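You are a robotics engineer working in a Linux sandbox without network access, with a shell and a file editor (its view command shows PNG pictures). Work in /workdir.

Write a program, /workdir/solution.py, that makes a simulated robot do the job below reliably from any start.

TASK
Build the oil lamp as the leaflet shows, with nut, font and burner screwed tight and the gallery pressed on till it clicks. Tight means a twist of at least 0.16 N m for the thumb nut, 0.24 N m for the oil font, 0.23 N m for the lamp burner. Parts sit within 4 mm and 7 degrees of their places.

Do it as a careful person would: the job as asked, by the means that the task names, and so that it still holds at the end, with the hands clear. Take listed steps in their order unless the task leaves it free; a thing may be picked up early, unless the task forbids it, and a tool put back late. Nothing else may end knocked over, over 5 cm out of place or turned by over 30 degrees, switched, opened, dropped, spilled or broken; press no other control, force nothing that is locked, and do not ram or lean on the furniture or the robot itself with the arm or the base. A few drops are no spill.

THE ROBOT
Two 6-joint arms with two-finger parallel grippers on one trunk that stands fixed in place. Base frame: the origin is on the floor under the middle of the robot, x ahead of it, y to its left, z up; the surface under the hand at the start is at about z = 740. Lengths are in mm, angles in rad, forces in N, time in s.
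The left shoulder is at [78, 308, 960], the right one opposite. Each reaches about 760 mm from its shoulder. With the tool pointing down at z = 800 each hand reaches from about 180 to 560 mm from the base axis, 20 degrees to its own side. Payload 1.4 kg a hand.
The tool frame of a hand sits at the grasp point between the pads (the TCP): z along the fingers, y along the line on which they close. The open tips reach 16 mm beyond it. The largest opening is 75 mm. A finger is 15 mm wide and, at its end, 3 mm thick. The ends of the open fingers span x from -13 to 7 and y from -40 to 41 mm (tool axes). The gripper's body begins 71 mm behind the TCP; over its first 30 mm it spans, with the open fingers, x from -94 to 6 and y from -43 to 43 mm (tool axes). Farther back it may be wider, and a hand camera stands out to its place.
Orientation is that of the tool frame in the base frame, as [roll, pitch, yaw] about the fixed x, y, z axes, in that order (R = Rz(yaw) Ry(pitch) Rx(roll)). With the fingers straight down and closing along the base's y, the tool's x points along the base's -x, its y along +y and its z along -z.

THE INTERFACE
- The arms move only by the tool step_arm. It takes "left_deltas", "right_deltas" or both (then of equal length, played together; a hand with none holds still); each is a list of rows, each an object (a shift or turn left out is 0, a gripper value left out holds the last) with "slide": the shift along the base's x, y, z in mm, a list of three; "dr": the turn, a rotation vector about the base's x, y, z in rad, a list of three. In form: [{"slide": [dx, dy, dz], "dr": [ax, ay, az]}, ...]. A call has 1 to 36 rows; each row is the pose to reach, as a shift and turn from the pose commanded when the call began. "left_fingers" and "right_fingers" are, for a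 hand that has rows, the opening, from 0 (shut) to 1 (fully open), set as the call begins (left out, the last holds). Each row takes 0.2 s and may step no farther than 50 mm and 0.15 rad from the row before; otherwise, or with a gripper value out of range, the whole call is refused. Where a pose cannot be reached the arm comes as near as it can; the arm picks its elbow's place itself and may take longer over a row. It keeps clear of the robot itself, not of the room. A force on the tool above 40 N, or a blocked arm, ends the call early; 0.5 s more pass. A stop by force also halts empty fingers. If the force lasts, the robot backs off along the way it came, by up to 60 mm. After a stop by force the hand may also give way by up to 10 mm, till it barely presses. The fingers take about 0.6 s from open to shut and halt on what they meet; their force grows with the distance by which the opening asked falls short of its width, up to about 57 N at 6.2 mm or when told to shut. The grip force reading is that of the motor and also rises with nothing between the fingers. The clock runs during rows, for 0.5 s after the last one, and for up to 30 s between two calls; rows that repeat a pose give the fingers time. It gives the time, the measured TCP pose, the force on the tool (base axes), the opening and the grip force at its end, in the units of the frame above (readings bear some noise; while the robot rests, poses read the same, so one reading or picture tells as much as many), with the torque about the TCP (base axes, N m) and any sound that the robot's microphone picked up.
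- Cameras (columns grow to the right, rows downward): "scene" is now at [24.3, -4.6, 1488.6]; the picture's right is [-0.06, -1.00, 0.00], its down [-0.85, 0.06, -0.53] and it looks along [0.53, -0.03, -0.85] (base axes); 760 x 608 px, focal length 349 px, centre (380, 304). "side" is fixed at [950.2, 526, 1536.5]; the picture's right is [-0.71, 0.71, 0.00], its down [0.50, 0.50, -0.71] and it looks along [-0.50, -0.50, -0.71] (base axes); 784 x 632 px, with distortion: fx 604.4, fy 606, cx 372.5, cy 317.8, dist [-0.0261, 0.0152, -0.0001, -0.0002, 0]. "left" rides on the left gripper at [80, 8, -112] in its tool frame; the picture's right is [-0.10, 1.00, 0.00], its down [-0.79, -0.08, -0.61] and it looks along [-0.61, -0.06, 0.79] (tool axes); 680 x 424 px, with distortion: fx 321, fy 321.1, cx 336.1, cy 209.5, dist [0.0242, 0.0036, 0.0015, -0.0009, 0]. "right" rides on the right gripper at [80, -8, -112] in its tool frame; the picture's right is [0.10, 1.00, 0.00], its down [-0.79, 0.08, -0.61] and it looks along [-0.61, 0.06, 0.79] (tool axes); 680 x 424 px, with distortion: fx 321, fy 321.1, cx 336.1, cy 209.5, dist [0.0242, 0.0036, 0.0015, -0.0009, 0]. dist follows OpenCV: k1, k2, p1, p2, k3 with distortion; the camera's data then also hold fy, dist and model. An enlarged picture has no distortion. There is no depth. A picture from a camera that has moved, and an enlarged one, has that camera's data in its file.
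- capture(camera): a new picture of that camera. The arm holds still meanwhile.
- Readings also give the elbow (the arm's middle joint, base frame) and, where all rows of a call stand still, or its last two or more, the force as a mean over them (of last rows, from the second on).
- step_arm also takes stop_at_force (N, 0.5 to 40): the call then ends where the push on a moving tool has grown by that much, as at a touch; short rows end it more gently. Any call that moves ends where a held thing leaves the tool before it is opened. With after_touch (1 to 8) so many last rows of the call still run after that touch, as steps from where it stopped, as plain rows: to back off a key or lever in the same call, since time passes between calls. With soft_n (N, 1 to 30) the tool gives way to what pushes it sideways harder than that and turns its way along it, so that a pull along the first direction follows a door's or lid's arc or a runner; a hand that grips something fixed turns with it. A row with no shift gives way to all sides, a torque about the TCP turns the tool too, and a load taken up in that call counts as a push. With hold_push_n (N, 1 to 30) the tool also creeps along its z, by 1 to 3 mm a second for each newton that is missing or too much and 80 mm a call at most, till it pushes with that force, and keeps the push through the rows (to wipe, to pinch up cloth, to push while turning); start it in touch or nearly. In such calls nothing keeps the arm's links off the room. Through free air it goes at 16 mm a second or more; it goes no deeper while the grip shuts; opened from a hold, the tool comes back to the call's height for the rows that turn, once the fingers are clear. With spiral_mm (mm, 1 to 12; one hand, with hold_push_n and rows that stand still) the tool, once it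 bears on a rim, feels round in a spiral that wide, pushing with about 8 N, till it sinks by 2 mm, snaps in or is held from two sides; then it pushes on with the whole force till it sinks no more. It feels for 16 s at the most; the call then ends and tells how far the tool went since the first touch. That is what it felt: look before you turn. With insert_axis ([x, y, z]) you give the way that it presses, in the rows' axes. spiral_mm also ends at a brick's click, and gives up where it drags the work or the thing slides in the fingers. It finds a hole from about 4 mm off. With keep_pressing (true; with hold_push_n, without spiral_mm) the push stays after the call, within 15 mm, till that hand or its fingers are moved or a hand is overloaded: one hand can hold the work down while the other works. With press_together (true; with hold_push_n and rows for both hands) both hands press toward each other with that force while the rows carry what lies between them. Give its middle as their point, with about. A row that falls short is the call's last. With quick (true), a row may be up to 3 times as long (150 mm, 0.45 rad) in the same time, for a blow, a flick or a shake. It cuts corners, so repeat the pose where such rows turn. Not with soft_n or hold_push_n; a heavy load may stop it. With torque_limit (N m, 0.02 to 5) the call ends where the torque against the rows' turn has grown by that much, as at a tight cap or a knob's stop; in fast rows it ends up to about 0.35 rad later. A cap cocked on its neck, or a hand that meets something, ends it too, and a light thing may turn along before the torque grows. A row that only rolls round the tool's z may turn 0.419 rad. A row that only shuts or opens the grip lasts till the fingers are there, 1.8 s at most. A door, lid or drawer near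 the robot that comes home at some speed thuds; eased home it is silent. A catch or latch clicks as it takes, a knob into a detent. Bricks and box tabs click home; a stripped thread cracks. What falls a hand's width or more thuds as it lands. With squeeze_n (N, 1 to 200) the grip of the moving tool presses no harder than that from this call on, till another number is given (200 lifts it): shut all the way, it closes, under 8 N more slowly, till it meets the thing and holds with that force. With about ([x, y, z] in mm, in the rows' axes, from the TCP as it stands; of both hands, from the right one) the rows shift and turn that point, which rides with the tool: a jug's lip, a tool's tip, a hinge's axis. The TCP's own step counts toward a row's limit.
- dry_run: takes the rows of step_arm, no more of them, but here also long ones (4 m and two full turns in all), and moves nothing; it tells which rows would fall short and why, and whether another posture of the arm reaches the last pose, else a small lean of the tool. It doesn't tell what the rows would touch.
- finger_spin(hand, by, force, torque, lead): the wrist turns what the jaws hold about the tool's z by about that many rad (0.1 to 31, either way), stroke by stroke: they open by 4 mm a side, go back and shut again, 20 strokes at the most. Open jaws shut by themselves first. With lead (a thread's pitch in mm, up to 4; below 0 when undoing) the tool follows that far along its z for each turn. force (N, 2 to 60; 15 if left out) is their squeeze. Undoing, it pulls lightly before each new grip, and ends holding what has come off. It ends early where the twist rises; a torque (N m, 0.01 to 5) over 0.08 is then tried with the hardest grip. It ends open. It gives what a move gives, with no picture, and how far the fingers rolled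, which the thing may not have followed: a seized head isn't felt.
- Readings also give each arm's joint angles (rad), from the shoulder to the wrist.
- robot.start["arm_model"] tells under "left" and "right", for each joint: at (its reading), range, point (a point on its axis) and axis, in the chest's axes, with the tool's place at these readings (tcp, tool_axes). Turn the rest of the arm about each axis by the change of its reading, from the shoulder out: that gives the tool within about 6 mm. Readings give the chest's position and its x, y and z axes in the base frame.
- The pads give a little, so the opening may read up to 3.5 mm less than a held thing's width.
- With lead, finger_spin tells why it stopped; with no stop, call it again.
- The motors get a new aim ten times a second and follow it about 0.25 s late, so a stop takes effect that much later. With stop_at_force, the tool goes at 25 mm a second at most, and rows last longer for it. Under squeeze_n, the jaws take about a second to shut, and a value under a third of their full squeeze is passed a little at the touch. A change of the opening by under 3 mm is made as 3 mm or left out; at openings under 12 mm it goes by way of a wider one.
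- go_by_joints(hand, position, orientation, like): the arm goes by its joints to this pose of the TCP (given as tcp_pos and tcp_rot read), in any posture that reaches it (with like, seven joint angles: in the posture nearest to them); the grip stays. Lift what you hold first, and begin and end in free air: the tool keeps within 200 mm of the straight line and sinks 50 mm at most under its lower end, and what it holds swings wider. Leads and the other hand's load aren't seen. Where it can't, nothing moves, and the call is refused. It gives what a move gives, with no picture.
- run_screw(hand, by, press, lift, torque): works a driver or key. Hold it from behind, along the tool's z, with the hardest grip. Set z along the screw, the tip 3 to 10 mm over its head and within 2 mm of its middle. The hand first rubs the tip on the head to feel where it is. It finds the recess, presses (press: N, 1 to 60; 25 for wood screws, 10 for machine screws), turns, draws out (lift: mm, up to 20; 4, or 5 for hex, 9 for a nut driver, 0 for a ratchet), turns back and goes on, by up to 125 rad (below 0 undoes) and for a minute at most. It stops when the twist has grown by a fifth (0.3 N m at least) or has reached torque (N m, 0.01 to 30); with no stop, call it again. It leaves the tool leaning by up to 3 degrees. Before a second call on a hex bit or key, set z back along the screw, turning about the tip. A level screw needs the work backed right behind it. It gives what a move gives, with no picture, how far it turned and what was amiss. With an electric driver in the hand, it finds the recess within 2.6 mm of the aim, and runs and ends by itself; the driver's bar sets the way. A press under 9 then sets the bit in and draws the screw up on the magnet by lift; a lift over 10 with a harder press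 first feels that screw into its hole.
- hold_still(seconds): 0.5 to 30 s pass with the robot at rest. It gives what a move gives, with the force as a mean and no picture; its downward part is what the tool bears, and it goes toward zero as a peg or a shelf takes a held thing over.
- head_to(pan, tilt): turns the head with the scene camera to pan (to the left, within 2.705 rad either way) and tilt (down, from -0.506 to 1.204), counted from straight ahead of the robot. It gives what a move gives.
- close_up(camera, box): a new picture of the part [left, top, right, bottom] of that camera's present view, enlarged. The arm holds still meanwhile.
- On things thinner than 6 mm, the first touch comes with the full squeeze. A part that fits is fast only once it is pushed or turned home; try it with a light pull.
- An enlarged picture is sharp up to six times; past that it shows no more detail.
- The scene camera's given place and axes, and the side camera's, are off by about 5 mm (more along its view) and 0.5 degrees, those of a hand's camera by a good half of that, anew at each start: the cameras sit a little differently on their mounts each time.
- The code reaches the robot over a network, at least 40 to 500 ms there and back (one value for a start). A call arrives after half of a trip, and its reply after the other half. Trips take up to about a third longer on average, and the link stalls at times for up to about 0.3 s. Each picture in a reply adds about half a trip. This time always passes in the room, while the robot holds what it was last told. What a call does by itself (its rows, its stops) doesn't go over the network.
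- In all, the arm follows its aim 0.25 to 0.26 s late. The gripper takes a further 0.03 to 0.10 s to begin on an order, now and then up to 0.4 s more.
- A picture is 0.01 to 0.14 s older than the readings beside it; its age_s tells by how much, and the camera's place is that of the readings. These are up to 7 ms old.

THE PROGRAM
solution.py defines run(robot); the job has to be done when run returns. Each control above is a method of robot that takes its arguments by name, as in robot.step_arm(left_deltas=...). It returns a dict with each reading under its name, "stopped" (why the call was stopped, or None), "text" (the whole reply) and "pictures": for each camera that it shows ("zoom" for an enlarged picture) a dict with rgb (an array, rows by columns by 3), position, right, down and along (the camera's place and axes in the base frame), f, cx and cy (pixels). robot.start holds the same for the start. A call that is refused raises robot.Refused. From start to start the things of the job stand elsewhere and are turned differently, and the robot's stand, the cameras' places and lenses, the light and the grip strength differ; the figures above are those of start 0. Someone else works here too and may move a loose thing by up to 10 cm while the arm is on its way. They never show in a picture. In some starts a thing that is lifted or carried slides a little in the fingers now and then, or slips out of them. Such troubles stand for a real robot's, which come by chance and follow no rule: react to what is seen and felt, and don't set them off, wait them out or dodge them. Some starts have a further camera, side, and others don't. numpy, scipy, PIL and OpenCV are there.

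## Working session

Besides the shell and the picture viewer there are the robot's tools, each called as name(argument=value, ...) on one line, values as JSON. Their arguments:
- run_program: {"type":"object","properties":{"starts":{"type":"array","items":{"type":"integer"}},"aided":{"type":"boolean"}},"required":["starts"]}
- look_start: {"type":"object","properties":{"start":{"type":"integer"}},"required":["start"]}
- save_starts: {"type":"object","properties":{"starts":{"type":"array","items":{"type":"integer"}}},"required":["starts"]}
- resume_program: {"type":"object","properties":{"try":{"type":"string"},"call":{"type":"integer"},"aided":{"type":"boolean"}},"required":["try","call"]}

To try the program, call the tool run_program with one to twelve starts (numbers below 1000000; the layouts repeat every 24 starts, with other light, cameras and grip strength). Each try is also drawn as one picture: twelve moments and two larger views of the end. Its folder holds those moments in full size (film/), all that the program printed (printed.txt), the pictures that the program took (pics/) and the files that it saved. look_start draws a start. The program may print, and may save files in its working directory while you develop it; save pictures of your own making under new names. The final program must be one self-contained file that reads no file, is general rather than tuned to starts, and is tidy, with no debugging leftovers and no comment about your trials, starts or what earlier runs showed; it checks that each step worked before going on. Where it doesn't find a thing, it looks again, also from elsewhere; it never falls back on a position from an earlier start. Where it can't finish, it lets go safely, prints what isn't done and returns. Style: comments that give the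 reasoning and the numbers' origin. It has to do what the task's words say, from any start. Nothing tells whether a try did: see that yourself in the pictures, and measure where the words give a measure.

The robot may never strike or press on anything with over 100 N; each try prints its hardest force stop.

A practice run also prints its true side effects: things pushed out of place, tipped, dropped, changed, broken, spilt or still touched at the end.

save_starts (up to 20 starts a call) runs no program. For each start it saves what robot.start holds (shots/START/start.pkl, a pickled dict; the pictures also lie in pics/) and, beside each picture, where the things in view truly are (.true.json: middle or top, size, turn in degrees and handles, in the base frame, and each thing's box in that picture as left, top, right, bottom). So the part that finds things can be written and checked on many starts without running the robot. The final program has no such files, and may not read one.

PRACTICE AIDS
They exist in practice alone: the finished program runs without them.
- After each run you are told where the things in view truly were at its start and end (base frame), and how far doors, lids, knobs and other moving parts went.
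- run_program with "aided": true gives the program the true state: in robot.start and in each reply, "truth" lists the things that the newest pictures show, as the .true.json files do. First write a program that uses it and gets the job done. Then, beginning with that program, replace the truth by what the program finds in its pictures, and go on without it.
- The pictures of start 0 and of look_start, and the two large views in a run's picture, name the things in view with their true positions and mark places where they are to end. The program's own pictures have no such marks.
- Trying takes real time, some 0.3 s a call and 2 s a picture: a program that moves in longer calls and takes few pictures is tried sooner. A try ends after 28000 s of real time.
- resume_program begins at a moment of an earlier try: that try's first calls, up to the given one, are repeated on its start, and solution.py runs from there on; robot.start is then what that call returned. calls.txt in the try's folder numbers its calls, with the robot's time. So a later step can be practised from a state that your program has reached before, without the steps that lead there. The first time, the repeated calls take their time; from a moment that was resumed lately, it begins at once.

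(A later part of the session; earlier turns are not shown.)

```bash
cd /workdir; cat src/2_shapes.py; cat src/9_planner.py
```

```text
# ---------------------------------------------------------------------------- shapes

class Turned:
    """A body of revolution. Its profile runs counter-clockwise in (r, z); a third number marks
    a corner that is rounded and shows no line."""

    def __init__(self, profile):
        self.p = np.array([v[:2] for v in profile], float)
        self.sharp = np.array([len(v) == 2 for v in profile])
        self.d = np.roll(self.p, -1, 0) - self.p
        self.n = unit(np.c_[self.d[:, 1], -self.d[:, 0]])
        self.corner_n = unit(self.n + np.roll(self.n, 1, 0))
        self.faces = np.flatnonzero(2 * self.p[:, 0] + self.d[:, 0] > 0)
        self.centre = np.array([0, 0, (self.p[:, 1].max() + self.p[:, 1].min()) / 2])
        self.reach = norm(self.p - self.centre[1:]).max()
        self.points = self.swing(self.p, np.arange(4)[:, None] * np.pi / 2).reshape(-1, 3)

    @staticmethod
    def swing(flat, angle):
        """Profile points or normals, turned about the axis."""
        return np.stack(np.broadcast_arrays(flat[..., 0] * np.cos(angle), flat[..., 0] * np.sin(angle),
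                                            flat[..., 1]), -1)

    def along(self, i, spacing):
        count = max(1, round(norm(self.d[i]) / spacing))
        return self.p[i] + (np.arange(count)[:, None] + 0.5) / count * self.d[i]

    def edges(self, eye, spacing):
        """Points of the lines that show from the eye, with their tangents and surface normals."""
        out = []
        rho, azimuth = np.hypot(eye[0], eye[1]), np.arctan2(eye[1], eye[0])
        for i, (r, z) in enumerate(self.p):
            if r > 0:
                count = max(12, int(2 * np.pi * r / spacing))
                a = (np.arange(count) + 0.5) * 2 * np.pi / count
                toward = np.c_[rho * np.cos(a) - r, np.full(count, eye[2] - z)]
                before, after = toward @ self.n[i - 1] > 0, toward @ self.n[i] > 0
                a = azimuth + a[before | after if self.sharp[i] else before != after]
                out.append((self.swing(self.p[i], a), self.swing(EYE[0, :2], a + np.pi / 2),
                            self.swing(self.corner_n[i], a)))
            nr, nz = self.n[i]
            grazing = nr * r - nz * (eye[2] - z)
            if i in self.faces and abs(grazing) < abs(nr) * rho:
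                points = self.along(i, spacing)
                for sign in (1, -1):
                    a = np.full(len(points), azimuth + sign * np.arccos(grazing / (nr * rho)))
                    out.append((self.swing(points, a), self.swing(unit(self.d[i]), a),
                                self.swing(self.n[i], a)))
        return [np.vstack(column) for column in zip(*out)]

    def hides(self, X, eye):
        """Which of the sight lines from the points X to the eye cut one of its cones."""
        D = eye - X
        p, d, n = self.p[self.faces], self.d[self.faces], self.n[self.faces]
        A, B, C = [(u[:, :2] * v[:, :2]).sum(1)[:, None] for u, v in ((D, D), (X, D), (X, X))]
        e, g, m = (n * p).sum(1) - n[:, 1] * X[:, 2:], -n[:, 1] * D[:, 2:], n[:, 0] ** 2
        a, b, c = m * A - g * g, m * B - e * g, m * C - e * e
        square = np.where(m < 1e-9, 0, b * b - a * c)
        hit = np.zeros(len(X), bool)
        for sign in (1, -1):
            t = (sign * np.sqrt(np.abs(square)) - b) / np.where(np.abs(a) < 1e-9, 1e-9, a)
            r = np.sqrt(np.abs(A * t * t + 2 * B * t + C)) - p[:, 0]
            z = X[:, 2:] + t * D[:, 2:] - p[:, 1]
            share = (r * d[:, 0] + z * d[:, 1]) / (d * d).sum(1)
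            hit |= ((square >= 0) & (t > 0) & (t < 1) & (share >= 0) & (share <= 1)
                    & (np.abs(r * n[:, 0] + z * n[:, 1]) < 0.05)).any(1)
        return hit

    def skin(self, spacing):
        """Points all over the surface, with their normals."""
        out = []
        for i in self.faces:
            for point in self.along(i, spacing):
                a = np.linspace(0, 2 * np.pi, max(4, int(2 * np.pi * point[0] / spacing)), False)
                out.append(np.c_[self.swing(point, a + i), self.swing(self.n[i], a + i)])
        return np.vstack(out)

    @cached_property
    def distances(self):
        """The distance to it over (r, z) in half millimetres; z begins 80 mm below its foot."""
        outside = np.ones((680, 300), np.uint8)
        cv2.fillPoly(outside, [np.round((self.p + [0, 80]) * 32).astype(np.int32)], 0, shift=4)
        return cv2.distanceTransform(outside, cv2.DIST_L2, cv2.DIST_MASK_PRECISE) / 2

    def gap(self, X):
        return self.distances[(2 * X[:, 2] + 160.5).clip(0, 679).astype(int),
                              (2 * np.hypot(X[:, 0], X[:, 1]) + 0.5).clip(0, 299).astype(int)]


class Convex:
    """The convex body round some points."""

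    def __init__(self, points):
        self.points = np.array(points, float)
        self.planes = ConvexHull(self.points).equations
        self.centre = (self.points.min(0) + self.points.max(0)) / 2
        self.reach = norm(self.points - self.centre).max()

    def hides(self, X, eye):
        height = X @ self.planes[:, :3].T + self.planes[:, 3]
        rate = (eye - X) @ self.planes[:, :3].T
        t = -height / np.where(np.abs(rate) < 1e-9, 1e-9, rate)
        return np.where(rate < 0, t, 0).max(1).clip(0) < np.where(rate > 0, t, 1).min(1).clip(None, 1)


class Box(Convex):
    """A box round the origin; core holds its half sides."""

    def __init__(self, *sides):
        self.core = np.array(sides) / 2
        super().__init__((np.array(list(np.ndindex(2, 2, 2))) * 2 - 1) * self.core)

    def along(self, k, spacing):
        count = max(1, round(2 * self.core[k] / spacing))
        return ((np.arange(count) + 0.5) * 2 / count - 1) * self.core[k]

    def edges(self, eye, spacing):
        out = []
        for k in range(3):
            axis, run = EYE[k, :3], self.along(k, spacing)[:, None]
            for corner in self.points[self.points[:, k] > 0] * (1 - axis):
                out.append((corner + run * axis, 0 * run + axis, 0 * run + unit(np.sign(corner))))
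        return [np.vstack(column) for column in zip(*out)]

    def skin(self, spacing):
        out = []
        for k in range(3):
            face = np.insert(grid(*[self.along(j, spacing) for j in range(3) if j != k]), k, 0, 1)
            out += [np.c_[face + side * self.core, 0 * face + side] for side in (EYE[k, :3], -EYE[k, :3])]
        return np.vstack(out)

    def gap(self, X):
        return norm((np.abs(X) - self.core).clip(0))


def turned(*profile):
    return Turned(profile), EYE


def slab(depth, width, height, T=EYE):
    return Box(depth, width, height), T @ up(height / 2)


def bar(start, end, radius, azimuth=0.0):
    """A round bar between two points (r, z) of the half plane at an azimuth."""
    d = np.subtract(end, start)
    shape = Turned([(0, 0), (radius, 0), (radius, norm(d)), (0, norm(d))])
    return shape, spin(azimuth) @ pose(ry(np.arctan2(*d)), [start[0], 0, start[1]])


class Grip:
    """Where the pads close: at a height on the part, over a width, so deep along the tool's z,
    and on its axis or on a wall that far out."""

    def __init__(self, height, width, depth, out=0.0):
        self.height, self.width, self.out = height, width, out
        self.point = np.array([1.0, 0, depth])      # the pads' middle lies at x = 1
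        self.opening = min(75, width + 16)

    def tool(self, T, azimuth, tilt):
        """The tool's pose that takes a part at T."""
        R = lean(azimuth, tilt)
        return pose(R, apply(T, [0, 0, self.height]) + self.out * R[..., 1] - R @ self.point)


class Part:
    """A thing's shape and how to handle it. Its frame has z along its axis, from its foot.

    seat is the height of its foot over the table in the finished lamp, mouth the height at
    which it begins to go on. A part with a twist is screwed down the last mm, its thread.
    period is the turn after which it looks the same, 0 if it is round. A search turns it in
    steps of turn_step, which is finer for faint edges and for the plate's close pairs of edges.
    """

    def __init__(self, pieces, colours, grips=(), seat=0.0, mouth=168.0, kg=0.0, squeeze=200,
                 thread=0.0, twist=0.0, period=0.0, reversible=False, glass=False, turn_step=0.13):
        self.pieces, self.colours, self.grips = pieces, colours.split(), grips
        # Sight puts a part on the lamp 1.4 to 3 mm above its true height, and all goes by sight.
        self.seat, self.mouth = seat and seat + 2, mouth + 2
        self.rest, self.twist, self.kg, self.squeeze = self.seat + thread, twist, kg, squeeze
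        self.period, self.reversible, self.glass = period, reversible, glass
        self.turn_step = turn_step
        self.body = [(shape, P) for shape, P in pieces if P[2, 2] > 0.8]
        self.trim = [(shape, P) for shape, P in pieces if P[2, 2] <= 0.8]       # spokes, knob
        corners = np.vstack([apply(P, shape.points) for shape, P in pieces])
        self.height, self.radius = corners[:, 2].max(), norm(corners[:, :2]).max()
        self.middle = np.array([0, 0, self.height / 2])
        self.reach = norm(corners - self.middle).max()
        self.spacing = np.clip(self.reach / 6, 3, 10)
        self.skin = self.surface(self.spacing)
        # The centre of mass, as an integral over the surface (Gauss), and its height over the
        # table for each degree of tilt: the part comes to rest in the dips of that curve.
        z, nz = self.surface(self.spacing / 3)[:, [2, 5]].T
        self.mass_centre = np.array([0, 0, (z * z * nz).sum() / (2 * z * nz).sum()])
        rim = np.vstack([apply(P, shape.points) for shape, P in self.body]) - self.mass_centre
        tilts = np.arange(181)[:, None] * DEG
        self.rise = (norm(rim[:, :2]) * np.sin(tilts) - rim[:, 2] * np.cos(tilts)).max(1)

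    def surface(self, spacing):
        skins = [(shape.skin(spacing), P) for shape, P in self.pieces]
        return np.vstack([np.c_[apply(P, s[:, :3]), s[:, 3:] @ P[:3, :3].T] for s, P in skins])

    def resting_tilt(self, tilt, rocking=2):
        """The tilt at which it comes to rest when it is let go at a tilt, if it rocks by so
        many degrees on the way."""
        k = round(tilt / DEG)
        while True:
            lower = min(range(max(0, k - rocking), min(180, k + rocking) + 1), key=lambda j: self.rise[j])
            if self.rise[lower] >= self.rise[k]:
                return k * DEG
            k = lower

    def lying(self, R, xy=(0, 0), floor=TABLE):
        """Its pose when it is turned by R and touches the floor, its centre of mass over xy."""
        height = np.interp(tilt_of(R) / DEG, np.arange(181), self.rise)
        return pose(R, joined(xy, floor + height) - R @ self.mass_centre)


def wall_grips(height, thickness, depth, radius):
    return [Grip(height, thickness, depth, side * radius) for side in (1, -1)]


# The profiles were measured in close pictures from several sides, the seats and mouths on the
# built lamp, the weights from the arm's sag. The parts stand in the leaflet's order. Low parts
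# are held by the fingers' last 6 mm, to keep the tips off what lies below.
PARTS = {
    'base': Part([slab(130, 130, 20), turned((0, 20), (4, 20), (4, 167.7, 0), (2.8, 169.7), (0, 169.7))],
                 'green brass', [Grip(135, 8, 0)], kg=0.8, period=np.pi / 2, turn_step=0.05),
    'dome': Part([turned((4.5, 0), (28, 0), (28, 8.8), (20.2, 16), (11, 19.5, 0), (4.5, 20))],
                 'brass', [Grip(7.5, 56, 10.5)], seat=20, squeeze=30),
    'black ring': Part([turned((4.5, 0), (10, 0, 0), (17, 2), (17, 12), (10, 14, 0), (4.5, 14))],
                       'dark', [Grip(8, 34, 10.5)], seat=40, squeeze=30, reversible=True),
    'stem': Part([turned((4.5, 0), (13.4, 0), (19.9, 7.1, 0), (19.9, 17.8, 0), (11.5, 32.2, 0),
                         (13.1, 38), (4.5, 38))],
                 'pale', [Grip(13, 40, 7)], seat=54, squeeze=30),
    'brass ring': Part([turned((4.5, 0), (8, 0, 0), (14, 2), (14, 10), (8, 12, 0), (4.5, 12))],
                       'brass', [Grip(7.5, 28, 10.5)], seat=92, squeeze=30, reversible=True),
    'bead': Part([turned((4.5, 0), (12.1, 0), (18.7, 6.2), (18.7, 17.8), (12.1, 24), (4.5, 24))],
                 'green', [Grip(12, 37.4, 8)], seat=104, squeeze=30, reversible=True),
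    'cup': Part([turned((4.5, 0), (13, 0), (25, 6.7), (25, 14.1), (4.5, 14.1))],
                'brass', [Grip(10, 50, 10)], seat=128, squeeze=30),
    'nut': Part([turned((4.4, 0), (14, 0), (14, 12), (4.4, 12))],
                'pale blue', [Grip(7.5, 28, 10.5)], seat=143, thread=7, twist=0.16, reversible=True),
    'font': Part([turned((0, 0), (17.3, 0), (17.3, 5), (30.8, 13.2, 0), (33.2, 17.4, 0), (36, 27.4),
                         (33.2, 36.8, 0), (30.6, 42.8, 0), (21.4, 50, 0), (13.5, 50), (13.5, 71),
                         (12.6, 72), (9.4, 72), (9.4, 60), (0, 60))],
                 'pale brass', [Grip(62, 27, 8)], seat=156, thread=4, twist=0.24, kg=0.3),
    'holder': Part([turned((14.2, 0), (21.2, 0), (21.2, 11.8), (14.2, 11.8)),
                    turned((52.2, 15.2), (62.8, 15.2), (62.8, 25.7), (61.1, 25.7), (58.8, 17.7),
                           (52.2, 17.7))]
                   + [bar(*ends, 1.5, (45 + 90 * k) * DEG) for k in range(4)
                      for ends in (((21, 6), (39, 6)), ((39, 6), (53, 15)))],
                   'brass', [Grip(8, 42.4, 10.5)] + wall_grips(22.5, 3, 12.5, 61.5),
                   seat=206, mouth=228, period=np.pi / 2),
    'burner': Part([turned((0, 0), (19.7, 0), (19.7, 16.2), (6, 16.2), (6, 39), (5.3, 41.5),
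                           (4.1, 41.5), (4.1, 20), (0, 20)),
                    bar((19.7, 10), (29.5, 10), 1.3), bar((29.5, 10), (32.3, 10), 5.2)],
                   'brass', [Grip(10, 39.4, 9)], seat=218, mouth=228, thread=4, twist=0.23, period=2 * np.pi),
    'wick': Part([turned((6.5, 0), (9.1, 0), (9.1, 24), (6.5, 24))],
                 'pale', [Grip(16, 18.2, 9)], seat=234, mouth=259.5, squeeze=8, reversible=True),
    'gallery': Part([turned((10, 0), (24.2, 0), (24.2, 22), (22.6, 22), (22.6, 8), (10, 8))],
                    'copper', [Grip(14, 48.4, 8)], seat=234, mouth=258, squeeze=30),
    'spreader': Part([turned((0, 0), (2.7, 0), (2.7, 13.3), (7, 13.3), (7, 25.5), (9.1, 25.5),
                             (9.1, 27.5), (0, 27.5))],
                     'pale blue', [Grip(25, 18.2, 9)], seat=245, mouth=259.5, squeeze=15),
    'chimney': Part([turned((17.7, 0), (19.7, 0), (19.7, 14, 0), (22.5, 26, 0), (22.5, 34.5, 0),
                            (15.9, 57, 0), (15.9, 112.2), (13.8, 112.2), (13.8, 57, 0), (17.7, 14, 0))],
                    'pale blue', [Grip(90, 31.8, 0)], seat=242, mouth=256, squeeze=30, glass=True, turn_step=0.07),
    'shade': Part([turned((54, 0), (57.2, 0), (57.2, 11.3), (52.4, 32.1, 0), (41.2, 51.3, 0),
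                          (29.1, 61), (29.1, 76), (25.9, 76), (25.9, 58), (54, 11.3, 0))],
                  'pale', [Grip(69, 58.2, 9)] + wall_grips(6, 3.2, 9, 55.6), seat=224, mouth=231.7),
    'crown': Part([turned((22.1, 0), (24.5, 0), (24.5, 7), (29.8, 7), (29.8, 19), (27.3, 19))],
                  'brass', [Grip(14.5, 59.6, 10.5)], seat=293, mouth=300, squeeze=30),
    'block': Part([slab(50, 50, 20)], 'wood', period=np.pi / 2),
    'leaflet': Part([slab(4, 424, 303, pose(ry(31 * DEG)))], 'pale', period=2 * np.pi),
}
ORDER = [name for name, part in PARTS.items() if part.seat]

# The gripper, from the task's figures and its own camera's pictures: (z, thickness, back edge)
# along a finger, whose front edge runs at x = 7.
FINGER_SECTIONS = np.array([(-62, 25, -62), (-18, 11, -30), (16, 3.5, -5)])
TIPS = np.array([7.0, 0, 16])       # where leaning fingertips touch
FINGER = Convex([(x, y, z) for z, thick, back in FINGER_SECTIONS for x in (7, back) for y in (0, thick)])
SLIDE = Convex(grid([-95, -40], [0, 25], [-62, -46]))
PALM = Convex([(x, y, z) for x in (-94, 6) for y in (-43, 43) for z in (-62, -88)])
MOTOR = Turned([(0, 0), (29, 0), (29, 100), (0, 100)])
# What the links may hide, taken generously; the elbow has a wide bracket.
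LINKS = [Turned([(0, -0.8 * r), (r, -0.8 * r), (r, length + 0.8 * r), (0, length + 0.8 * r)])
         for length, r in ((UPPER_ARM, 62), (60, 62), (245, 44), (WRIST_LINK, 40), (75, 36))]
CAMERA = Convex(np.vstack([grid([0], [-8, 8], [-97, -113]), grid([68, 108], [-24, 24], [-102, -142])]))


def hand_pieces(width):
    sides = [np.diag([1.0, side, 1, 1]) @ shift([0, width / 2, 0]) for side in (1, -1)]
    return [(PALM, EYE), (MOTOR, shift([-44, 0, -190]))] + [(shape, T) for shape in (FINGER, SLIDE) for T in sides]


def arm_pieces(hand, q):
    _, joints, axes = linkage(hand, q)
    corners = bends(joints, axes)
    return [(link, pose(np.c_[np.cross(axes[1], run), axes[1], run], start))
            for link, run, start in zip(LINKS, unit(np.diff(corners, axis=0)), corners)]


# ---------------------------------------------------------------------------- choosing how

SPINS = np.arange(32) * np.pi / 16
LIFT = 30       # mm over the table at which a part is taken up or brought down
OVER = 14       # mm over the lamp's top at which a part comes in

# A hold is the tool's pose in the part's frame. A Goal lists poses for the part, with their
# values, from which the tool must be able to rise so far.
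Goal = namedtuple('Goal', 'poses values rise')
Plan = namedtuple('Plan', 'merit hand grip hold rise tools')


def despun(hold):
    """The parts are round, so a hold is as good from any side. This is the one from azimuth 0."""
    return spin(-azimuth_of(hold)) @ hold


def trim_gaps(part, holds, width):
    """From the shut fingers to a part's spokes or knob."""
    if not part.trim:
        return np.full(holds.shape[:-2], 9.0)
    finger = FINGER_BALLS + [0, width / 2, 0, 0]
    return part_gaps(part, EYE, moved(holds, np.vstack([finger, finger * [1, -1, 1, 1]])), 9, part.trim)


class Planner:
    """Chooses hands, grips and places. It leaves out the other arm, which can make way."""

    def __init__(self, rig):
        self.rig, self.world = rig, rig.world
        self.lane = None        # from where the base stands to where it is to go
        self.failures, self.rng = 0, np.random.default_rng(0)
        self.failed_picks = []  # the tool's poses

    def whim(self, shape):
        """Chance added to the merits, so that a way that has failed isn't taken again and again."""
        return self.rng.normal(0, min(self.failures, 3), shape)

    def loose(self):
        return [name for name in self.world.borne_by(None) if PARTS[name].seat]

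    def picks(self, hand, name, skip):
        """For each grip of a part: the best hold at each lean, their merits, and the rise."""
        world, part = self.world, PARTS[name]
        T, space = world.pose(name), self.rig.space(hand, [OTHER[hand], *skip])
        upright = tilt_of(T) < 0.3
        # A fallen part may have its grip so low that only the fingers' very ends get there.
        grips = part.grips[:1] if upright else part.grips + [Grip(part.grips[0].height, part.grips[0].width, 12.5)]
        tilts = np.arange(-28, 65, 6) * DEG if upright else np.arange(-180, 180, 6) * DEG
        for rank, grip in enumerate(grips):
            holds = grip.tool(EYE, np.arctan2(T[2, 1], T[2, 0]) + SPINS, tilts[:, None])
            tools = T @ holds
            rise = max(45, apply(T, part.skin[:, :3])[:, 2].max() - apply(T, [0, 0, grip.height])[2] + 35)
            if world.parent[name] == 'base':
                rise = max(rise, world.lamp_top(name) + OVER - world.local[name][2, 3])
            slope = np.abs(tools[..., 2, 1])
            usable = (slope < 0.25) & (tools[..., 2, 2] < -0.3) & (trim_gaps(part, holds, grip.width) > 3)
            merits = np.full(usable.shape, -np.inf)
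            merits[usable] = space.merit(tools[usable], hand_balls(world, hand, grip.opening), (0, 12, rise / 2, rise))
            # At a lean of 26 degrees the wrist is midway in its range, on the table and the lamp.
            merits -= 20 * slope + 2 * bool(rank) + upright * 0.1 * np.abs(tilts[:, None] / DEG - 26)
            merits += self.whim(merits.shape)
            for failed in self.failed_picks:        # anything within 20 mm and 26 degrees of it comes last
                alike = (tools[..., :3, :3] * failed[:3, :3]).sum((-2, -1)) > 1 + 2 * np.cos(26 * DEG)
                merits -= 60 * (alike & (norm(tools[..., :3, 3] - failed[:3, 3]) < 20))
            best = np.arange(len(tilts)), merits.argmax(1)
            good = np.isfinite(merits[best])
            if good.any():
                yield grip, holds[best][good], merits[best][good], rise

    def put(self, hand, name, holds, merits, opening, goal, skip=()):
        """The best pair of a hold and a goal's pose: its merit, the hold's number, and the pose.
        Room is worth 6 at the most, so pairs of low value need not be tried."""
        space, balls = self.rig.space(hand, [OTHER[hand], name, *skip]), hand_balls(self.world, hand, opening)
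        tools = goal.poses @ despun(holds)[:, None]
        values = merits[:, None] + goal.values + self.whim(len(goal.values))
        pairs = np.argwhere(tools[..., 2, 2] < -0.2)
        pairs = pairs[in_range(space.readings(tools[tuple(pairs.T)]))]
        pairs = pairs[np.argsort(-values[tuple(pairs.T)])]
        best = -np.inf, None, None
        for first in range(0, len(pairs), 200):
            chunk = tuple(pairs[first:first + 200].T)
            if values[chunk][0] + 6 < best[0]:
                break
            total = values[chunk] + space.merit(tools[chunk], balls, np.linspace(0, goal.rise, 4))
            k = total.argmax()
            if total[k] > best[0]:
                best = total[k], chunk[0][k], goal.poses[chunk[1][k]]
        return best

    def plan(self, name, goal_for, skip=()):
        """The best way to take a part so that it can be put at its goal, or None."""
        plans = []
        for hand in SIDE:
            goal = goal_for(hand, name)
            for grip, holds, merits, rise in self.picks(hand, name, skip):
                merit, k, T = self.put(hand, name, holds, merits, grip.opening, goal, skip)
                if T is not None:
                    tools = [up(np.linspace(0, rise, 4)) @ self.world.pose(name) @ holds[k],
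                             up(np.linspace(0, goal.rise, 4)) @ T @ despun(holds[k])]
                    plans.append(Plan(merit, hand, grip, holds[k], rise, np.vstack(tools)))
        return max(plans, key=lambda plan: plan.merit, default=None)

    def place_for(self, hand, goal_for):
        """Where to put a part as it truly lies in the fingers."""
        name = self.rig.held(hand)
        T = self.put(hand, name, inv(self.world.local[name])[None], np.zeros(1),
                     min(75, self.world.width[hand] + 16), goal_for(hand, name))[2]
        if T is None:
            raise Trouble(f'the {name} cannot be put down as it is held')
        return T

    def blocker(self, name, goal_for):
        """The loose part that is most in the way of moving another, if any is."""
        others = [other for other in self.loose() if other != name]
        plan = self.plan(name, goal_for, others)
        if plan is None:
            return None
        balls = hand_balls(self.world, plan.hand, plan.grip.opening)

        def gap(other):
            space = self.rig.space(plan.hand, {OTHER[plan.hand], *PARTS} - {other})
            return space.clearance(space.readings(plan.tools), balls, 50, True).min()

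        return min(others, key=gap, default=None)

    def on_lamp(self, hand, name):
        """Low on the rod there may be no room for the hand; from there the part can slide down."""
        part = PARTS[name]
        drops, spins = grid(np.arange(0, 81 if part.seat < 110 else 1, 8), SPINS).T
        return Goal(self.world.pose('base') @ up(part.rest + drops) @ spin(spins), -0.05 * drops,
                    self.world.lamp_top(name) + OVER - part.rest)

    def on_site(self, hand, name):
        return Goal(pose(rz(SPINS), [*self.lane[1], TABLE]), 0 * SPINS, LIFT)

    def on_table(self, hand, name):
        """A free spot. Best the part is set down upright; else so that it falls upright, or
        onto its side with its foot away from the arm, from where the next grip gets it up. One
        that can't lie on its side may have to be let go a little over the table, where the hand
        has room to turn it farther."""
        part = PARTS[name]
        spots, values = self.free_spots(hand, name)
        tilts = np.arange(-174, 181, 6) * DEG
        rests = np.array([[part.resting_tilt(abs(wrap(tilt + d)), 5) for d in (0, -0.1, 0.1)] for tilt in tilts])
        left = np.minimum(rests, np.pi - rests).max(1) if part.reversible else rests.max(1)
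        choices = grid(range(len(spots)), range(len(tilts)), range(0, 32, 2), [0, 20, 40]).astype(int)
        righting = (left == 0) & (np.abs(np.sin(tilts)) > 0.7)
        k, j, side, height = choices[(choices[:, 3] == 0) | righting[choices[:, 1]]].T
        away = -np.sin(tilts[j]) * np.cos(SPINS[side] - heading(hand, spots[k]))
        fall = 8 * np.abs(np.abs(tilts) - rests[:, 0])[j] + 50 * (height > 0) + 0.2 * height
        return Goal(up(height) @ part.lying(rz(SPINS[side]) @ ry(tilts[j]), spots[k]),
                    values[k] - 30 * left[j] - fall + 3 * away, LIFT)

    def off_lane(self, xy, lane):
        """The distance from the way that the base's plate sweeps; its corners are 92 mm out."""
        start, end = lane
        share = ((xy - start) @ (end - start) / max(norm(end - start), 1) ** 2).clip(0, 1)
        return norm(xy - start - np.multiply.outer(share, end - start)) - PARTS['base'].radius

    def free_spots(self, hand, name):
        """A few spots with room for a part and the fingers, well within reach, with their values."""
        world, part = self.world, PARTS[name]
        xy = self.rig.table.points(20, 40 + part.reach)
        room = np.min([part_gaps(PARTS[other], world.pose(other), joined(joined(xy, TABLE + 10), 0)[:, None], 130)
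                       for other in world.local if other != name], 0)
        if self.lane is not None:
            room = np.minimum(room, self.off_lane(xy, self.lane) - 15)
        room -= part.radius if abs(world.pose(name)[2, 2]) > 0.95 else 1.3 * part.reach
        values = (0.15 * room.clip(None, 50) - 0.006 * norm(xy - world.middle(name)[:2])
                  - 0.04 * (np.abs(distance(hand, xy) - 410) - 60).clip(0) - 50 * (room < 10))
        chosen = []
        for k in np.argsort(-values):
            if len(chosen) < 5 and all(norm(xy[k] - xy[j]) > 60 for j in chosen):
                chosen.append(k)
        return xy[chosen], values[chosen] - values.max()

    def in_lane(self, lane):
        return [name for name in self.world.borne_by(None) if name not in ('base', 'leaflet')
                and self.off_lane(self.world.middle(name)[:2], lane) < PARTS[name].radius + 8]

    def choose_site(self):
        """Each arm must reach the finished lamp's top and have room to watch it. They do so best 410
        to 450 mm from their shoulders, and hardly beyond 490. Each thing to be moved costs 1."""
        world = self.world
        start = world.pose('base')[:2, 3]

        def cost(xy):
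            near, far = sorted(distance(hand, xy) for hand in SIDE)
            awkward = 0.04 * (max(far - 450, 0) + max(410 - near, 0)) + 0.2 * max(far - 490, 0)
            if norm(xy - start) < 1:
                return awkward
            if self.rig.table.margin(xy) < 100 or 'block' in self.in_lane((xy, xy)):
                return np.inf
            return awkward + 1.5 + len(self.in_lane((start, xy))) + 0.002 * norm(xy - start)

        site = min([start, *grid(np.arange(340.0, 481, 10), np.arange(-120.0, 121, 10))], key=cost)
        self.lane = np.array([start, site])

    def strokes(self, name):
        """The hand and the lean that can turn a part farthest at a go, and the azimuths of that arc."""
        world, grip = self.world, PARTS[name].grips[0]
        options = []
        for hand in SIDE:
            space, balls = self.rig.space(hand, [OTHER[hand], name]), hand_balls(world, hand, grip.opening)
            azimuths = heading(hand, world.middle(name)) + np.arange(2, -2, -0.1)
            for tilt in np.arange(0, 50, 5) * DEG:
                tools = grip.tool(world.pose(name), azimuths, tilt)
                free = space.room(np.array([tools, up(25) @ tools]), balls) > 0
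                ends = np.flatnonzero(np.diff(np.r_[0, free, 0])).reshape(-1, 2)
                options += [(0.1 * (last - first) - 2 * tilt + self.whim(()) / 5, hand, tilt, azimuths[first:last])
                            for first, last in ends]
        if not options:
            raise Trouble(f'no hand can turn the {name}')
        return max(options, key=lambda option: option[0])[1:]

    def watch_postures(self, hand, point, tool):
        """For the idle hand, to see a point from the side while the other goes down to a pose;
        the best first. Across the worker's line of sight it shows what the worker cannot tell."""
        space = self.rig.space(hand)
        space.make_way(self.world.reading_for(OTHER[hand], tool))
        postures, choices = space.viewpoints(point, [270, 320, 380, 440], [0.2, 0.35, 0.5], 30)
        azimuth, far, elevation, roll = choices.T
        cost = (np.abs(np.abs(wrap(azimuth - azimuth_of(tool))) - 1.3) + np.abs(far - 330) / 400 + elevation
                + 0.1 * np.abs(roll) + 0.1 * norm(postures - self.world.q[hand])
                + (0.4 - SIDE[hand] * np.sin(azimuth)).clip(0))        # on its own side, it is out of the way
        return postures[np.argsort(cost + self.whim(len(cost)) / 10)]
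```

```bash
cd /workdir; cat src/8_scout.py; ls -la --time-style=full-iso runs/031_*/printed.txt runs/031_*/lamp_used.py | awk '{print $6,$7,$9}'
```

```text
# ---------------------------------------------------------------------------- keeping track

class Scout:
    """Finds the things, and keeps checking that they are where they should be."""

    def __init__(self, rig):
        self.rig, self.world = rig, rig.world
        self.doubted = set()        # they seem gone, but are kept clear of till the next survey
        self.barren = []            # (name, point) that this survey has examined in vain

    def begin(self):
        rig = self.rig
        for hand in SIDE:
            rig.take_over(hand)
            rig.sweep(hand, [PARKED], opening=75)
        rig.call('head_to', pan=0.0, tilt=1.0)
        whole = rig.lens['scene'] = rig.picture('scene')
        rig.table = Table(whole)
        find(self.world, rig.table, [whole], ['leaflet'], least=0.3)
        for radius in (210, 185, 240):
            if self.lost():
                find(self.world, rig.table, self.tiles(radius), self.lost())

    def lost(self):
        return [name for name in PARTS if name not in self.world.local and name != 'leaflet']

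    def tiles(self, radius=210):
        """The table top in eight enlarged pictures, which overlap."""
        table = self.rig.table
        xy = grid([-0.5, 0.5], [-0.75, -0.25, 0.25, 0.75]) * table.half
        return [self.rig.picture('scene', point, radius) for point in apply(table.T, joined(xy, 20))]

    def close_look(self, camera, name):
        return self.rig.look(camera, self.world.middle(name), PARTS[name].reach + 40)

    def calibrate(self, hand):
        """Learns an arm's errors by viewing the known things from seven unlike postures. Till then
        the hand may be 40 mm from where it is read, so it stays high."""
        rig, world = self.rig, self.world
        points = np.array([world.middle(name) for name in world.local if name != 'leaflet'])
        space = rig.space(hand)
        postures = np.vstack([space.viewpoints(point, [300, 380], [0.7, 1.0, 1.3], 80)[0]
                              for point in points[np.argsort(distance(hand, points))[:10:2]]])
        X = moved(np.linalg.inv(forward(hand, postures) @ world.mount[hand]), joined(points, 0))[..., :3]
        counts = (rig.lens[hand].inside(X, 30) & (X[..., 1] < 0) & (norm(X) < 550)).sum(1)
        postures = postures[np.argsort(-counts)[:max((counts >= 5).sum(), 40)]]
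        novelty, good = np.full(len(postures), 9.0), 0
        for _ in range(14):
            posture = postures[novelty.argmax()]
            novelty = np.minimum(novelty, norm(postures - posture))
            rig.travel(hand, posture, margin=70)
            good += fitting(world.observe(rig.picture(hand), least=4)) >= 4
            if good == 7:
                return rig.park(hand)
        raise Trouble(f'the {hand} camera does not show the things')

    def check(self, camera, name=None, close=False):
        """Takes a picture to see that all is in its place. The thing that is wanted must show in
        it, or else in an enlarged one. At other things that seem gone, the head looks closely."""
        shares = self.close_look(camera, name) if close else self.rig.look(camera)
        if name and shares.get(name, 0) < SEEN:
            self.world.jostle(name, 1.5)
            if self.close_look(camera, name).get(name, 0) < SEEN:
                self.doubted.add(name)
                raise Trouble(f'the {name} is not where it should be')
        for other in self.world.borne_by(None):
            if other not in ('leaflet', name) and shares.get(other, 1) < 0.3:
                self.world.stray(other, 2)
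                if self.close_look('scene', other).get(other, 1) < 0.4:
                    self.doubted.add(other)
                    raise Trouble(f'the {other} is no longer where it was')

    def survey(self):
        """Checks all that is on the table, and looks for what is gone: with the head, then on
        the lamp, then with the hands from other sides."""
        rig, world = self.rig, self.world
        for hand in SIDE:
            rig.park(hand)
        tiles = self.tiles()
        loose = [name for name in world.borne_by(None) if name != 'leaflet']
        for name in loose:
            world.jostle(name, 2)
        results = [world.observe(tile) for tile in tiles]
        for name in loose:
            share = max([shares[name] for shares in results if name in shares], default=1)
            if share < SEEN or name in self.doubted:
                if name == 'base':
                    self.find_lamp(tiles)
                else:
                    world.forget(name)
        self.doubted.clear()
        self.barren = []
        self.seek(tiles, list(PARTS))
        for name in self.lost():
            self.hunt(name)

    def seek(self, views, names, **where):
        """Examines the likeliest places of lost things in some pictures, then the next likeliest."""
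        for _ in range(3):
            wanted = [name for name in self.lost() if name in names]
            found = find(self.world, self.rig.table, views, wanted, fallen=True, barren=self.barren, **where)
            if all([not PARTS[name].seat or self.examine(name, self.world.middle(name)) for name in found]):
                break

    def find_lamp(self, tiles):
        """Finds the base anew, and takes along what is on it."""
        world = self.world
        before, stack = world.pose('base'), {name: world.local[name] for name in world.borne_by('base')}
        for name in [*stack, 'base']:
            world.forget(name)
        now = world.pose('base') if find(world, self.rig.table, tiles, ['base'], least=0.35) else before
        quarters = round((yaw_of(before) - yaw_of(now)) / (np.pi / 2))
        world.put('base', now @ spin(quarters * np.pi / 2), turn=0.03, side=3)
        for name, T in stack.items():
            world.put(name, world.pose('base') @ T, 'base', turn=0.1, side=0.5, axial=1)

    def view_from(self, hand, point, distances, elevations, dislike=lambda sights: 0):
        """Brings a hand's camera to see a point past the known things, if it can. dislike weighs
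        the directions from the point to the camera."""
        rig, world = self.rig, self.world
        rig.park(OTHER[hand])
        postures, choices = rig.space(hand).viewpoints(point, distances, elevations, 30)
        if len(postures):
            eyes = (forward(hand, postures) @ world.mount[hand])[:, :3, 3] - point
            screens = [piece for name in world.local
                       for piece in placed(PARTS[name].pieces, shift(-point) @ world.pose(name))]
            cost = (0.1 * norm(postures - world.q[hand]) + 0.2 * np.abs(choices[:, 3])
                    - 2 * unhidden(eyes, screens) + dislike(unit(eyes)))
            rig.travel(hand, postures[np.argsort(cost)], 75)
        return len(postures) > 0

    def peer(self, point, radius, elevations, dislike=lambda sights: 0):
        """A Search in a close picture of a point, taken by the nearer hand."""
        rig = self.rig
        for hand in sorted(SIDE, key=lambda hand: distance(hand, point)):
            if self.view_from(hand, point, [260, 330, 400], elevations, dislike):
                rig.look(hand)
                return Search(self.world, rig.table, rig.picture(hand, point, radius))
        return Search(self.world, rig.table, rig.picture('scene', point, radius))

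    def examine(self, name, point):
        """Finds out how a part that may have fallen lies near a point, and tells if it is there.
        Many poses look alike from one side, so the likeliest are checked from another, some 37
        degrees off the part's axis: there it shows which end is which."""
        part = PARTS[name]
        self.world.forget(name)
        first = self.peer(point, part.reach + 50, [0.5, 0.7])
        guesses = first.guesses(name, point, 30)[:12]
        if guesses:
            T, ray = guesses[0][1], unit(first.eye[:3, 3] - point)
            second = self.peer(apply(T, part.middle), part.reach + 50, [0.5, 0.75, 1.0, 1.25], lambda sights:
                               np.abs(np.abs(sights @ T[:3, 2]) - 0.8) + 4 * (sights @ ray - 0.6).clip(0))
            fits = [(before, *second.confirm(name, T, floor, ray)) for before, T, floor in guesses]
            # Both qualities add up to 1.6 or more for a part in plain view. A chance fit to straight
            # lines can come near that, but it floats in the air.
            totals = [before + quality - 0.35 * (not self.propped(name, T)) for before, quality, T in fits]
            if max(totals) > 1.3:
                second.enter(name, fits[np.argmax(totals)][2])
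                self.world.observe(second.view, [name])
                return True
        self.barren.append((name, point))
        return False

    def propped(self, name, T):
        """Tells if a part can stay in a pose: at rest on the table, or against another thing."""
        world, part = self.world, PARTS[name]
        resting = (abs(T[2, 3] - part.lying(T[:3, :3])[2, 3]) < 4 and self.rig.table.margin(T[:2, 3]) > -10
                   and abs(part.resting_tilt(tilt_of(T)) - tilt_of(T)) < 0.15)
        return resting or any(part_gaps(PARTS[other], world.pose(other), part_balls(name, T), 9) < 5
                              for other in world.local if other != 'leaflet')

    def hunt(self, name):
        """Looks for a thing that the head doesn't see lying on the table. It may have slid onto the
        lamp, be caught on something near where it was last, or be hidden from the head."""
        rig, world, part = self.rig, self.world, PARTS[name]
        last, perches = world.last_seen.get(name), []
        if last is not None and part.seat and 'base' in world.local:
            point = world.on_axis((part.seat + world.lamp_top()) / 2)
            for hand in SIDE:
                if norm((last - point)[:2]) < 100 and self.view_from(hand, point, [330, 400], [0.3, 0.5]):
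                    rig.look(hand)
                    if self.find_on_lamp(name, rig.picture(hand, point, 120)):
                        return
            perches = [*map(world.on_axis, np.arange(world.lamp_top(), 0, -100)),
                       *map(world.middle, world.borne_by(None))]
        for point in sorted(perches, key=lambda point: norm((point - last)[:2])):
            if norm((point - last)[:2]) < 150:
                for hand in SIDE:
                    rig.park(hand)
                guesses = Search(world, rig.table, rig.picture('scene', point, 120)).guesses(name, point, 75)
                if guesses and guesses[0][0] > SEEN and self.examine(name, apply(guesses[0][1], part.middle)):
                    return
        points = joined(rig.table.points(250, 110), TABLE)
        for point in points[np.argsort(norm(points - (points.mean(0) if last is None else last)))]:
            for hand in SIDE:
                if self.view_from(hand, point, [330, 400], [0.9, 1.3], lambda sights: -2 * SIDE[hand] * sights[:, 1]):
                    view = rig.picture(hand)
                    world.observe(view)
                    self.seek([view], [name], near=point, within=220)
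                    if name in world.local:
                        return

    def find_on_lamp(self, name, view):
        """Looks for a part all along the lamp's axis."""
        world, part = self.world, PARTS[name]
        world.forget(name)
        lamp, eye = world.pose('base'), world.eye(view)
        screens = [piece for pieces in world.screens(view).values() for piece in pieces]
        coarse = view.coarse(part, norm(lamp[:3, 3] - eye[:3, 3]))
        fits = [best_shift(coarse, eye, part.body, lamp @ up(z), np.array([lamp[:3, 2], eye[:3, 0]]), [9, 9],
                           others=screens) for z in np.arange(part.seat, world.lamp_top() + 10, 15)]
        # Lower than its seat, it is the outline of a part that is on already.
        if self.try_out(name, 'base', fits, view) and world.local[name][2, 3] > part.seat - 4:
            return True
        world.forget(name)
        return False

    def try_out(self, name, parent, fits, view):
        """Starts from the best three of some (score, pose) in turn, till the part fits the view."""
        for _, T in sorted(fits, key=lambda fit: -fit[0])[:3]:
            self.world.put(name, T, parent, tilt=0.08, turn=0.1, side=2.5, axial=2.5)
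            if self.world.observe(view, [name]).get(name, 0) > SEEN + 0.1:
                return True
        return False

    def check_hold(self, hand):
        """Sees how a part lies in the fingers now: it may have slid, or swung between the pads."""
        rig, world = self.rig, self.world
        name = rig.held(hand)
        part = PARTS[name]
        world.loosen(name, tilt=0.03, turn=0.03, side=1.5, axial=3)
        view = rig.picture(hand, world.middle(name), part.reach + 35)
        if world.observe(view).get(name, 0) > SEEN + 0.1:
            return
        before, tool, eye = world.pose(name), world.pose(hand), world.eye(view)
        pads, coarse = tool @ shift([0, 0, 8]), view.coarse(part, norm(world.middle(name) - eye[:3, 3]))
        fits = [best_shift(coarse, eye, part.pieces, pads @ pose(ry(swing)) @ inv(pads) @ before,
                           tool[:3, [0, 2]].T, [30, 30], others=world.screens(view)[hand])
                for swing in np.arange(-0.8, 0.8, part.turn_step / 2)]
        if not self.try_out(name, hand, fits, view):
            world.put(name, before, hand, tilt=0.05, turn=0.05, side=2, axial=3)
            if world.observe(view).get(name, 0) < SEEN - 0.1:
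                raise Trouble(f'the {name} is not to be seen in the fingers')


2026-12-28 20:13:22.439497629 runs/031_start1032/lamp_used.py
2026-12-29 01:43:40.885608867 runs/031_start1032/printed.txt
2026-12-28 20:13:19.766736148 runs/031_start1033/lamp_used.py
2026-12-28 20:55:25.898771569 runs/031_start1033/printed.txt
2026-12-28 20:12:10.341843646 runs/031_start1034/lamp_used.py
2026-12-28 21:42:04.705475176 runs/031_start1034/printed.txt
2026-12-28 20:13:21.881280631 runs/031_start1035/lamp_used.py
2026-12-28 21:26:35.836662732 runs/031_start1035/printed.txt
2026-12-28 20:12:49.122274924 runs/031_start1036/lamp_used.py
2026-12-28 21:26:06.303784612 runs/031_start1036/printed.txt
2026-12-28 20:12:15.398352505 runs/031_start1037/lamp_used.py
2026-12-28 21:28:14.090274195 runs/031_start1037/printed.txt
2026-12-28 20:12:49.513198401 runs/031_start1038/lamp_used.py
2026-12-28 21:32:58.500348513 runs/031_start1038/printed.txt
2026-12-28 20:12:15.629020301 runs/031_start1039/lamp_used.py
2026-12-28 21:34:48.803926499 runs/031_start1039/printed.txt
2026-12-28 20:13:23.996001596 runs/031_start1040/lamp_used.py
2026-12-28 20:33:54.465991934 runs/031_start1040/printed.txt
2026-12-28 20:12:10.618691149 runs/031_start1041/lamp_used.py
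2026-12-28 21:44:47.906417739 runs/031_start1041/printed.txt
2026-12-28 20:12:45.101279286 runs/031_start1042/lamp_used.py
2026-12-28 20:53:02.349152185 runs/031_start1042/printed.txt
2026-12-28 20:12:47.303831963 runs/031_start1043/lamp_used.py
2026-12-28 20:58:51.652661285 runs/031_start1043/printed.txt
```

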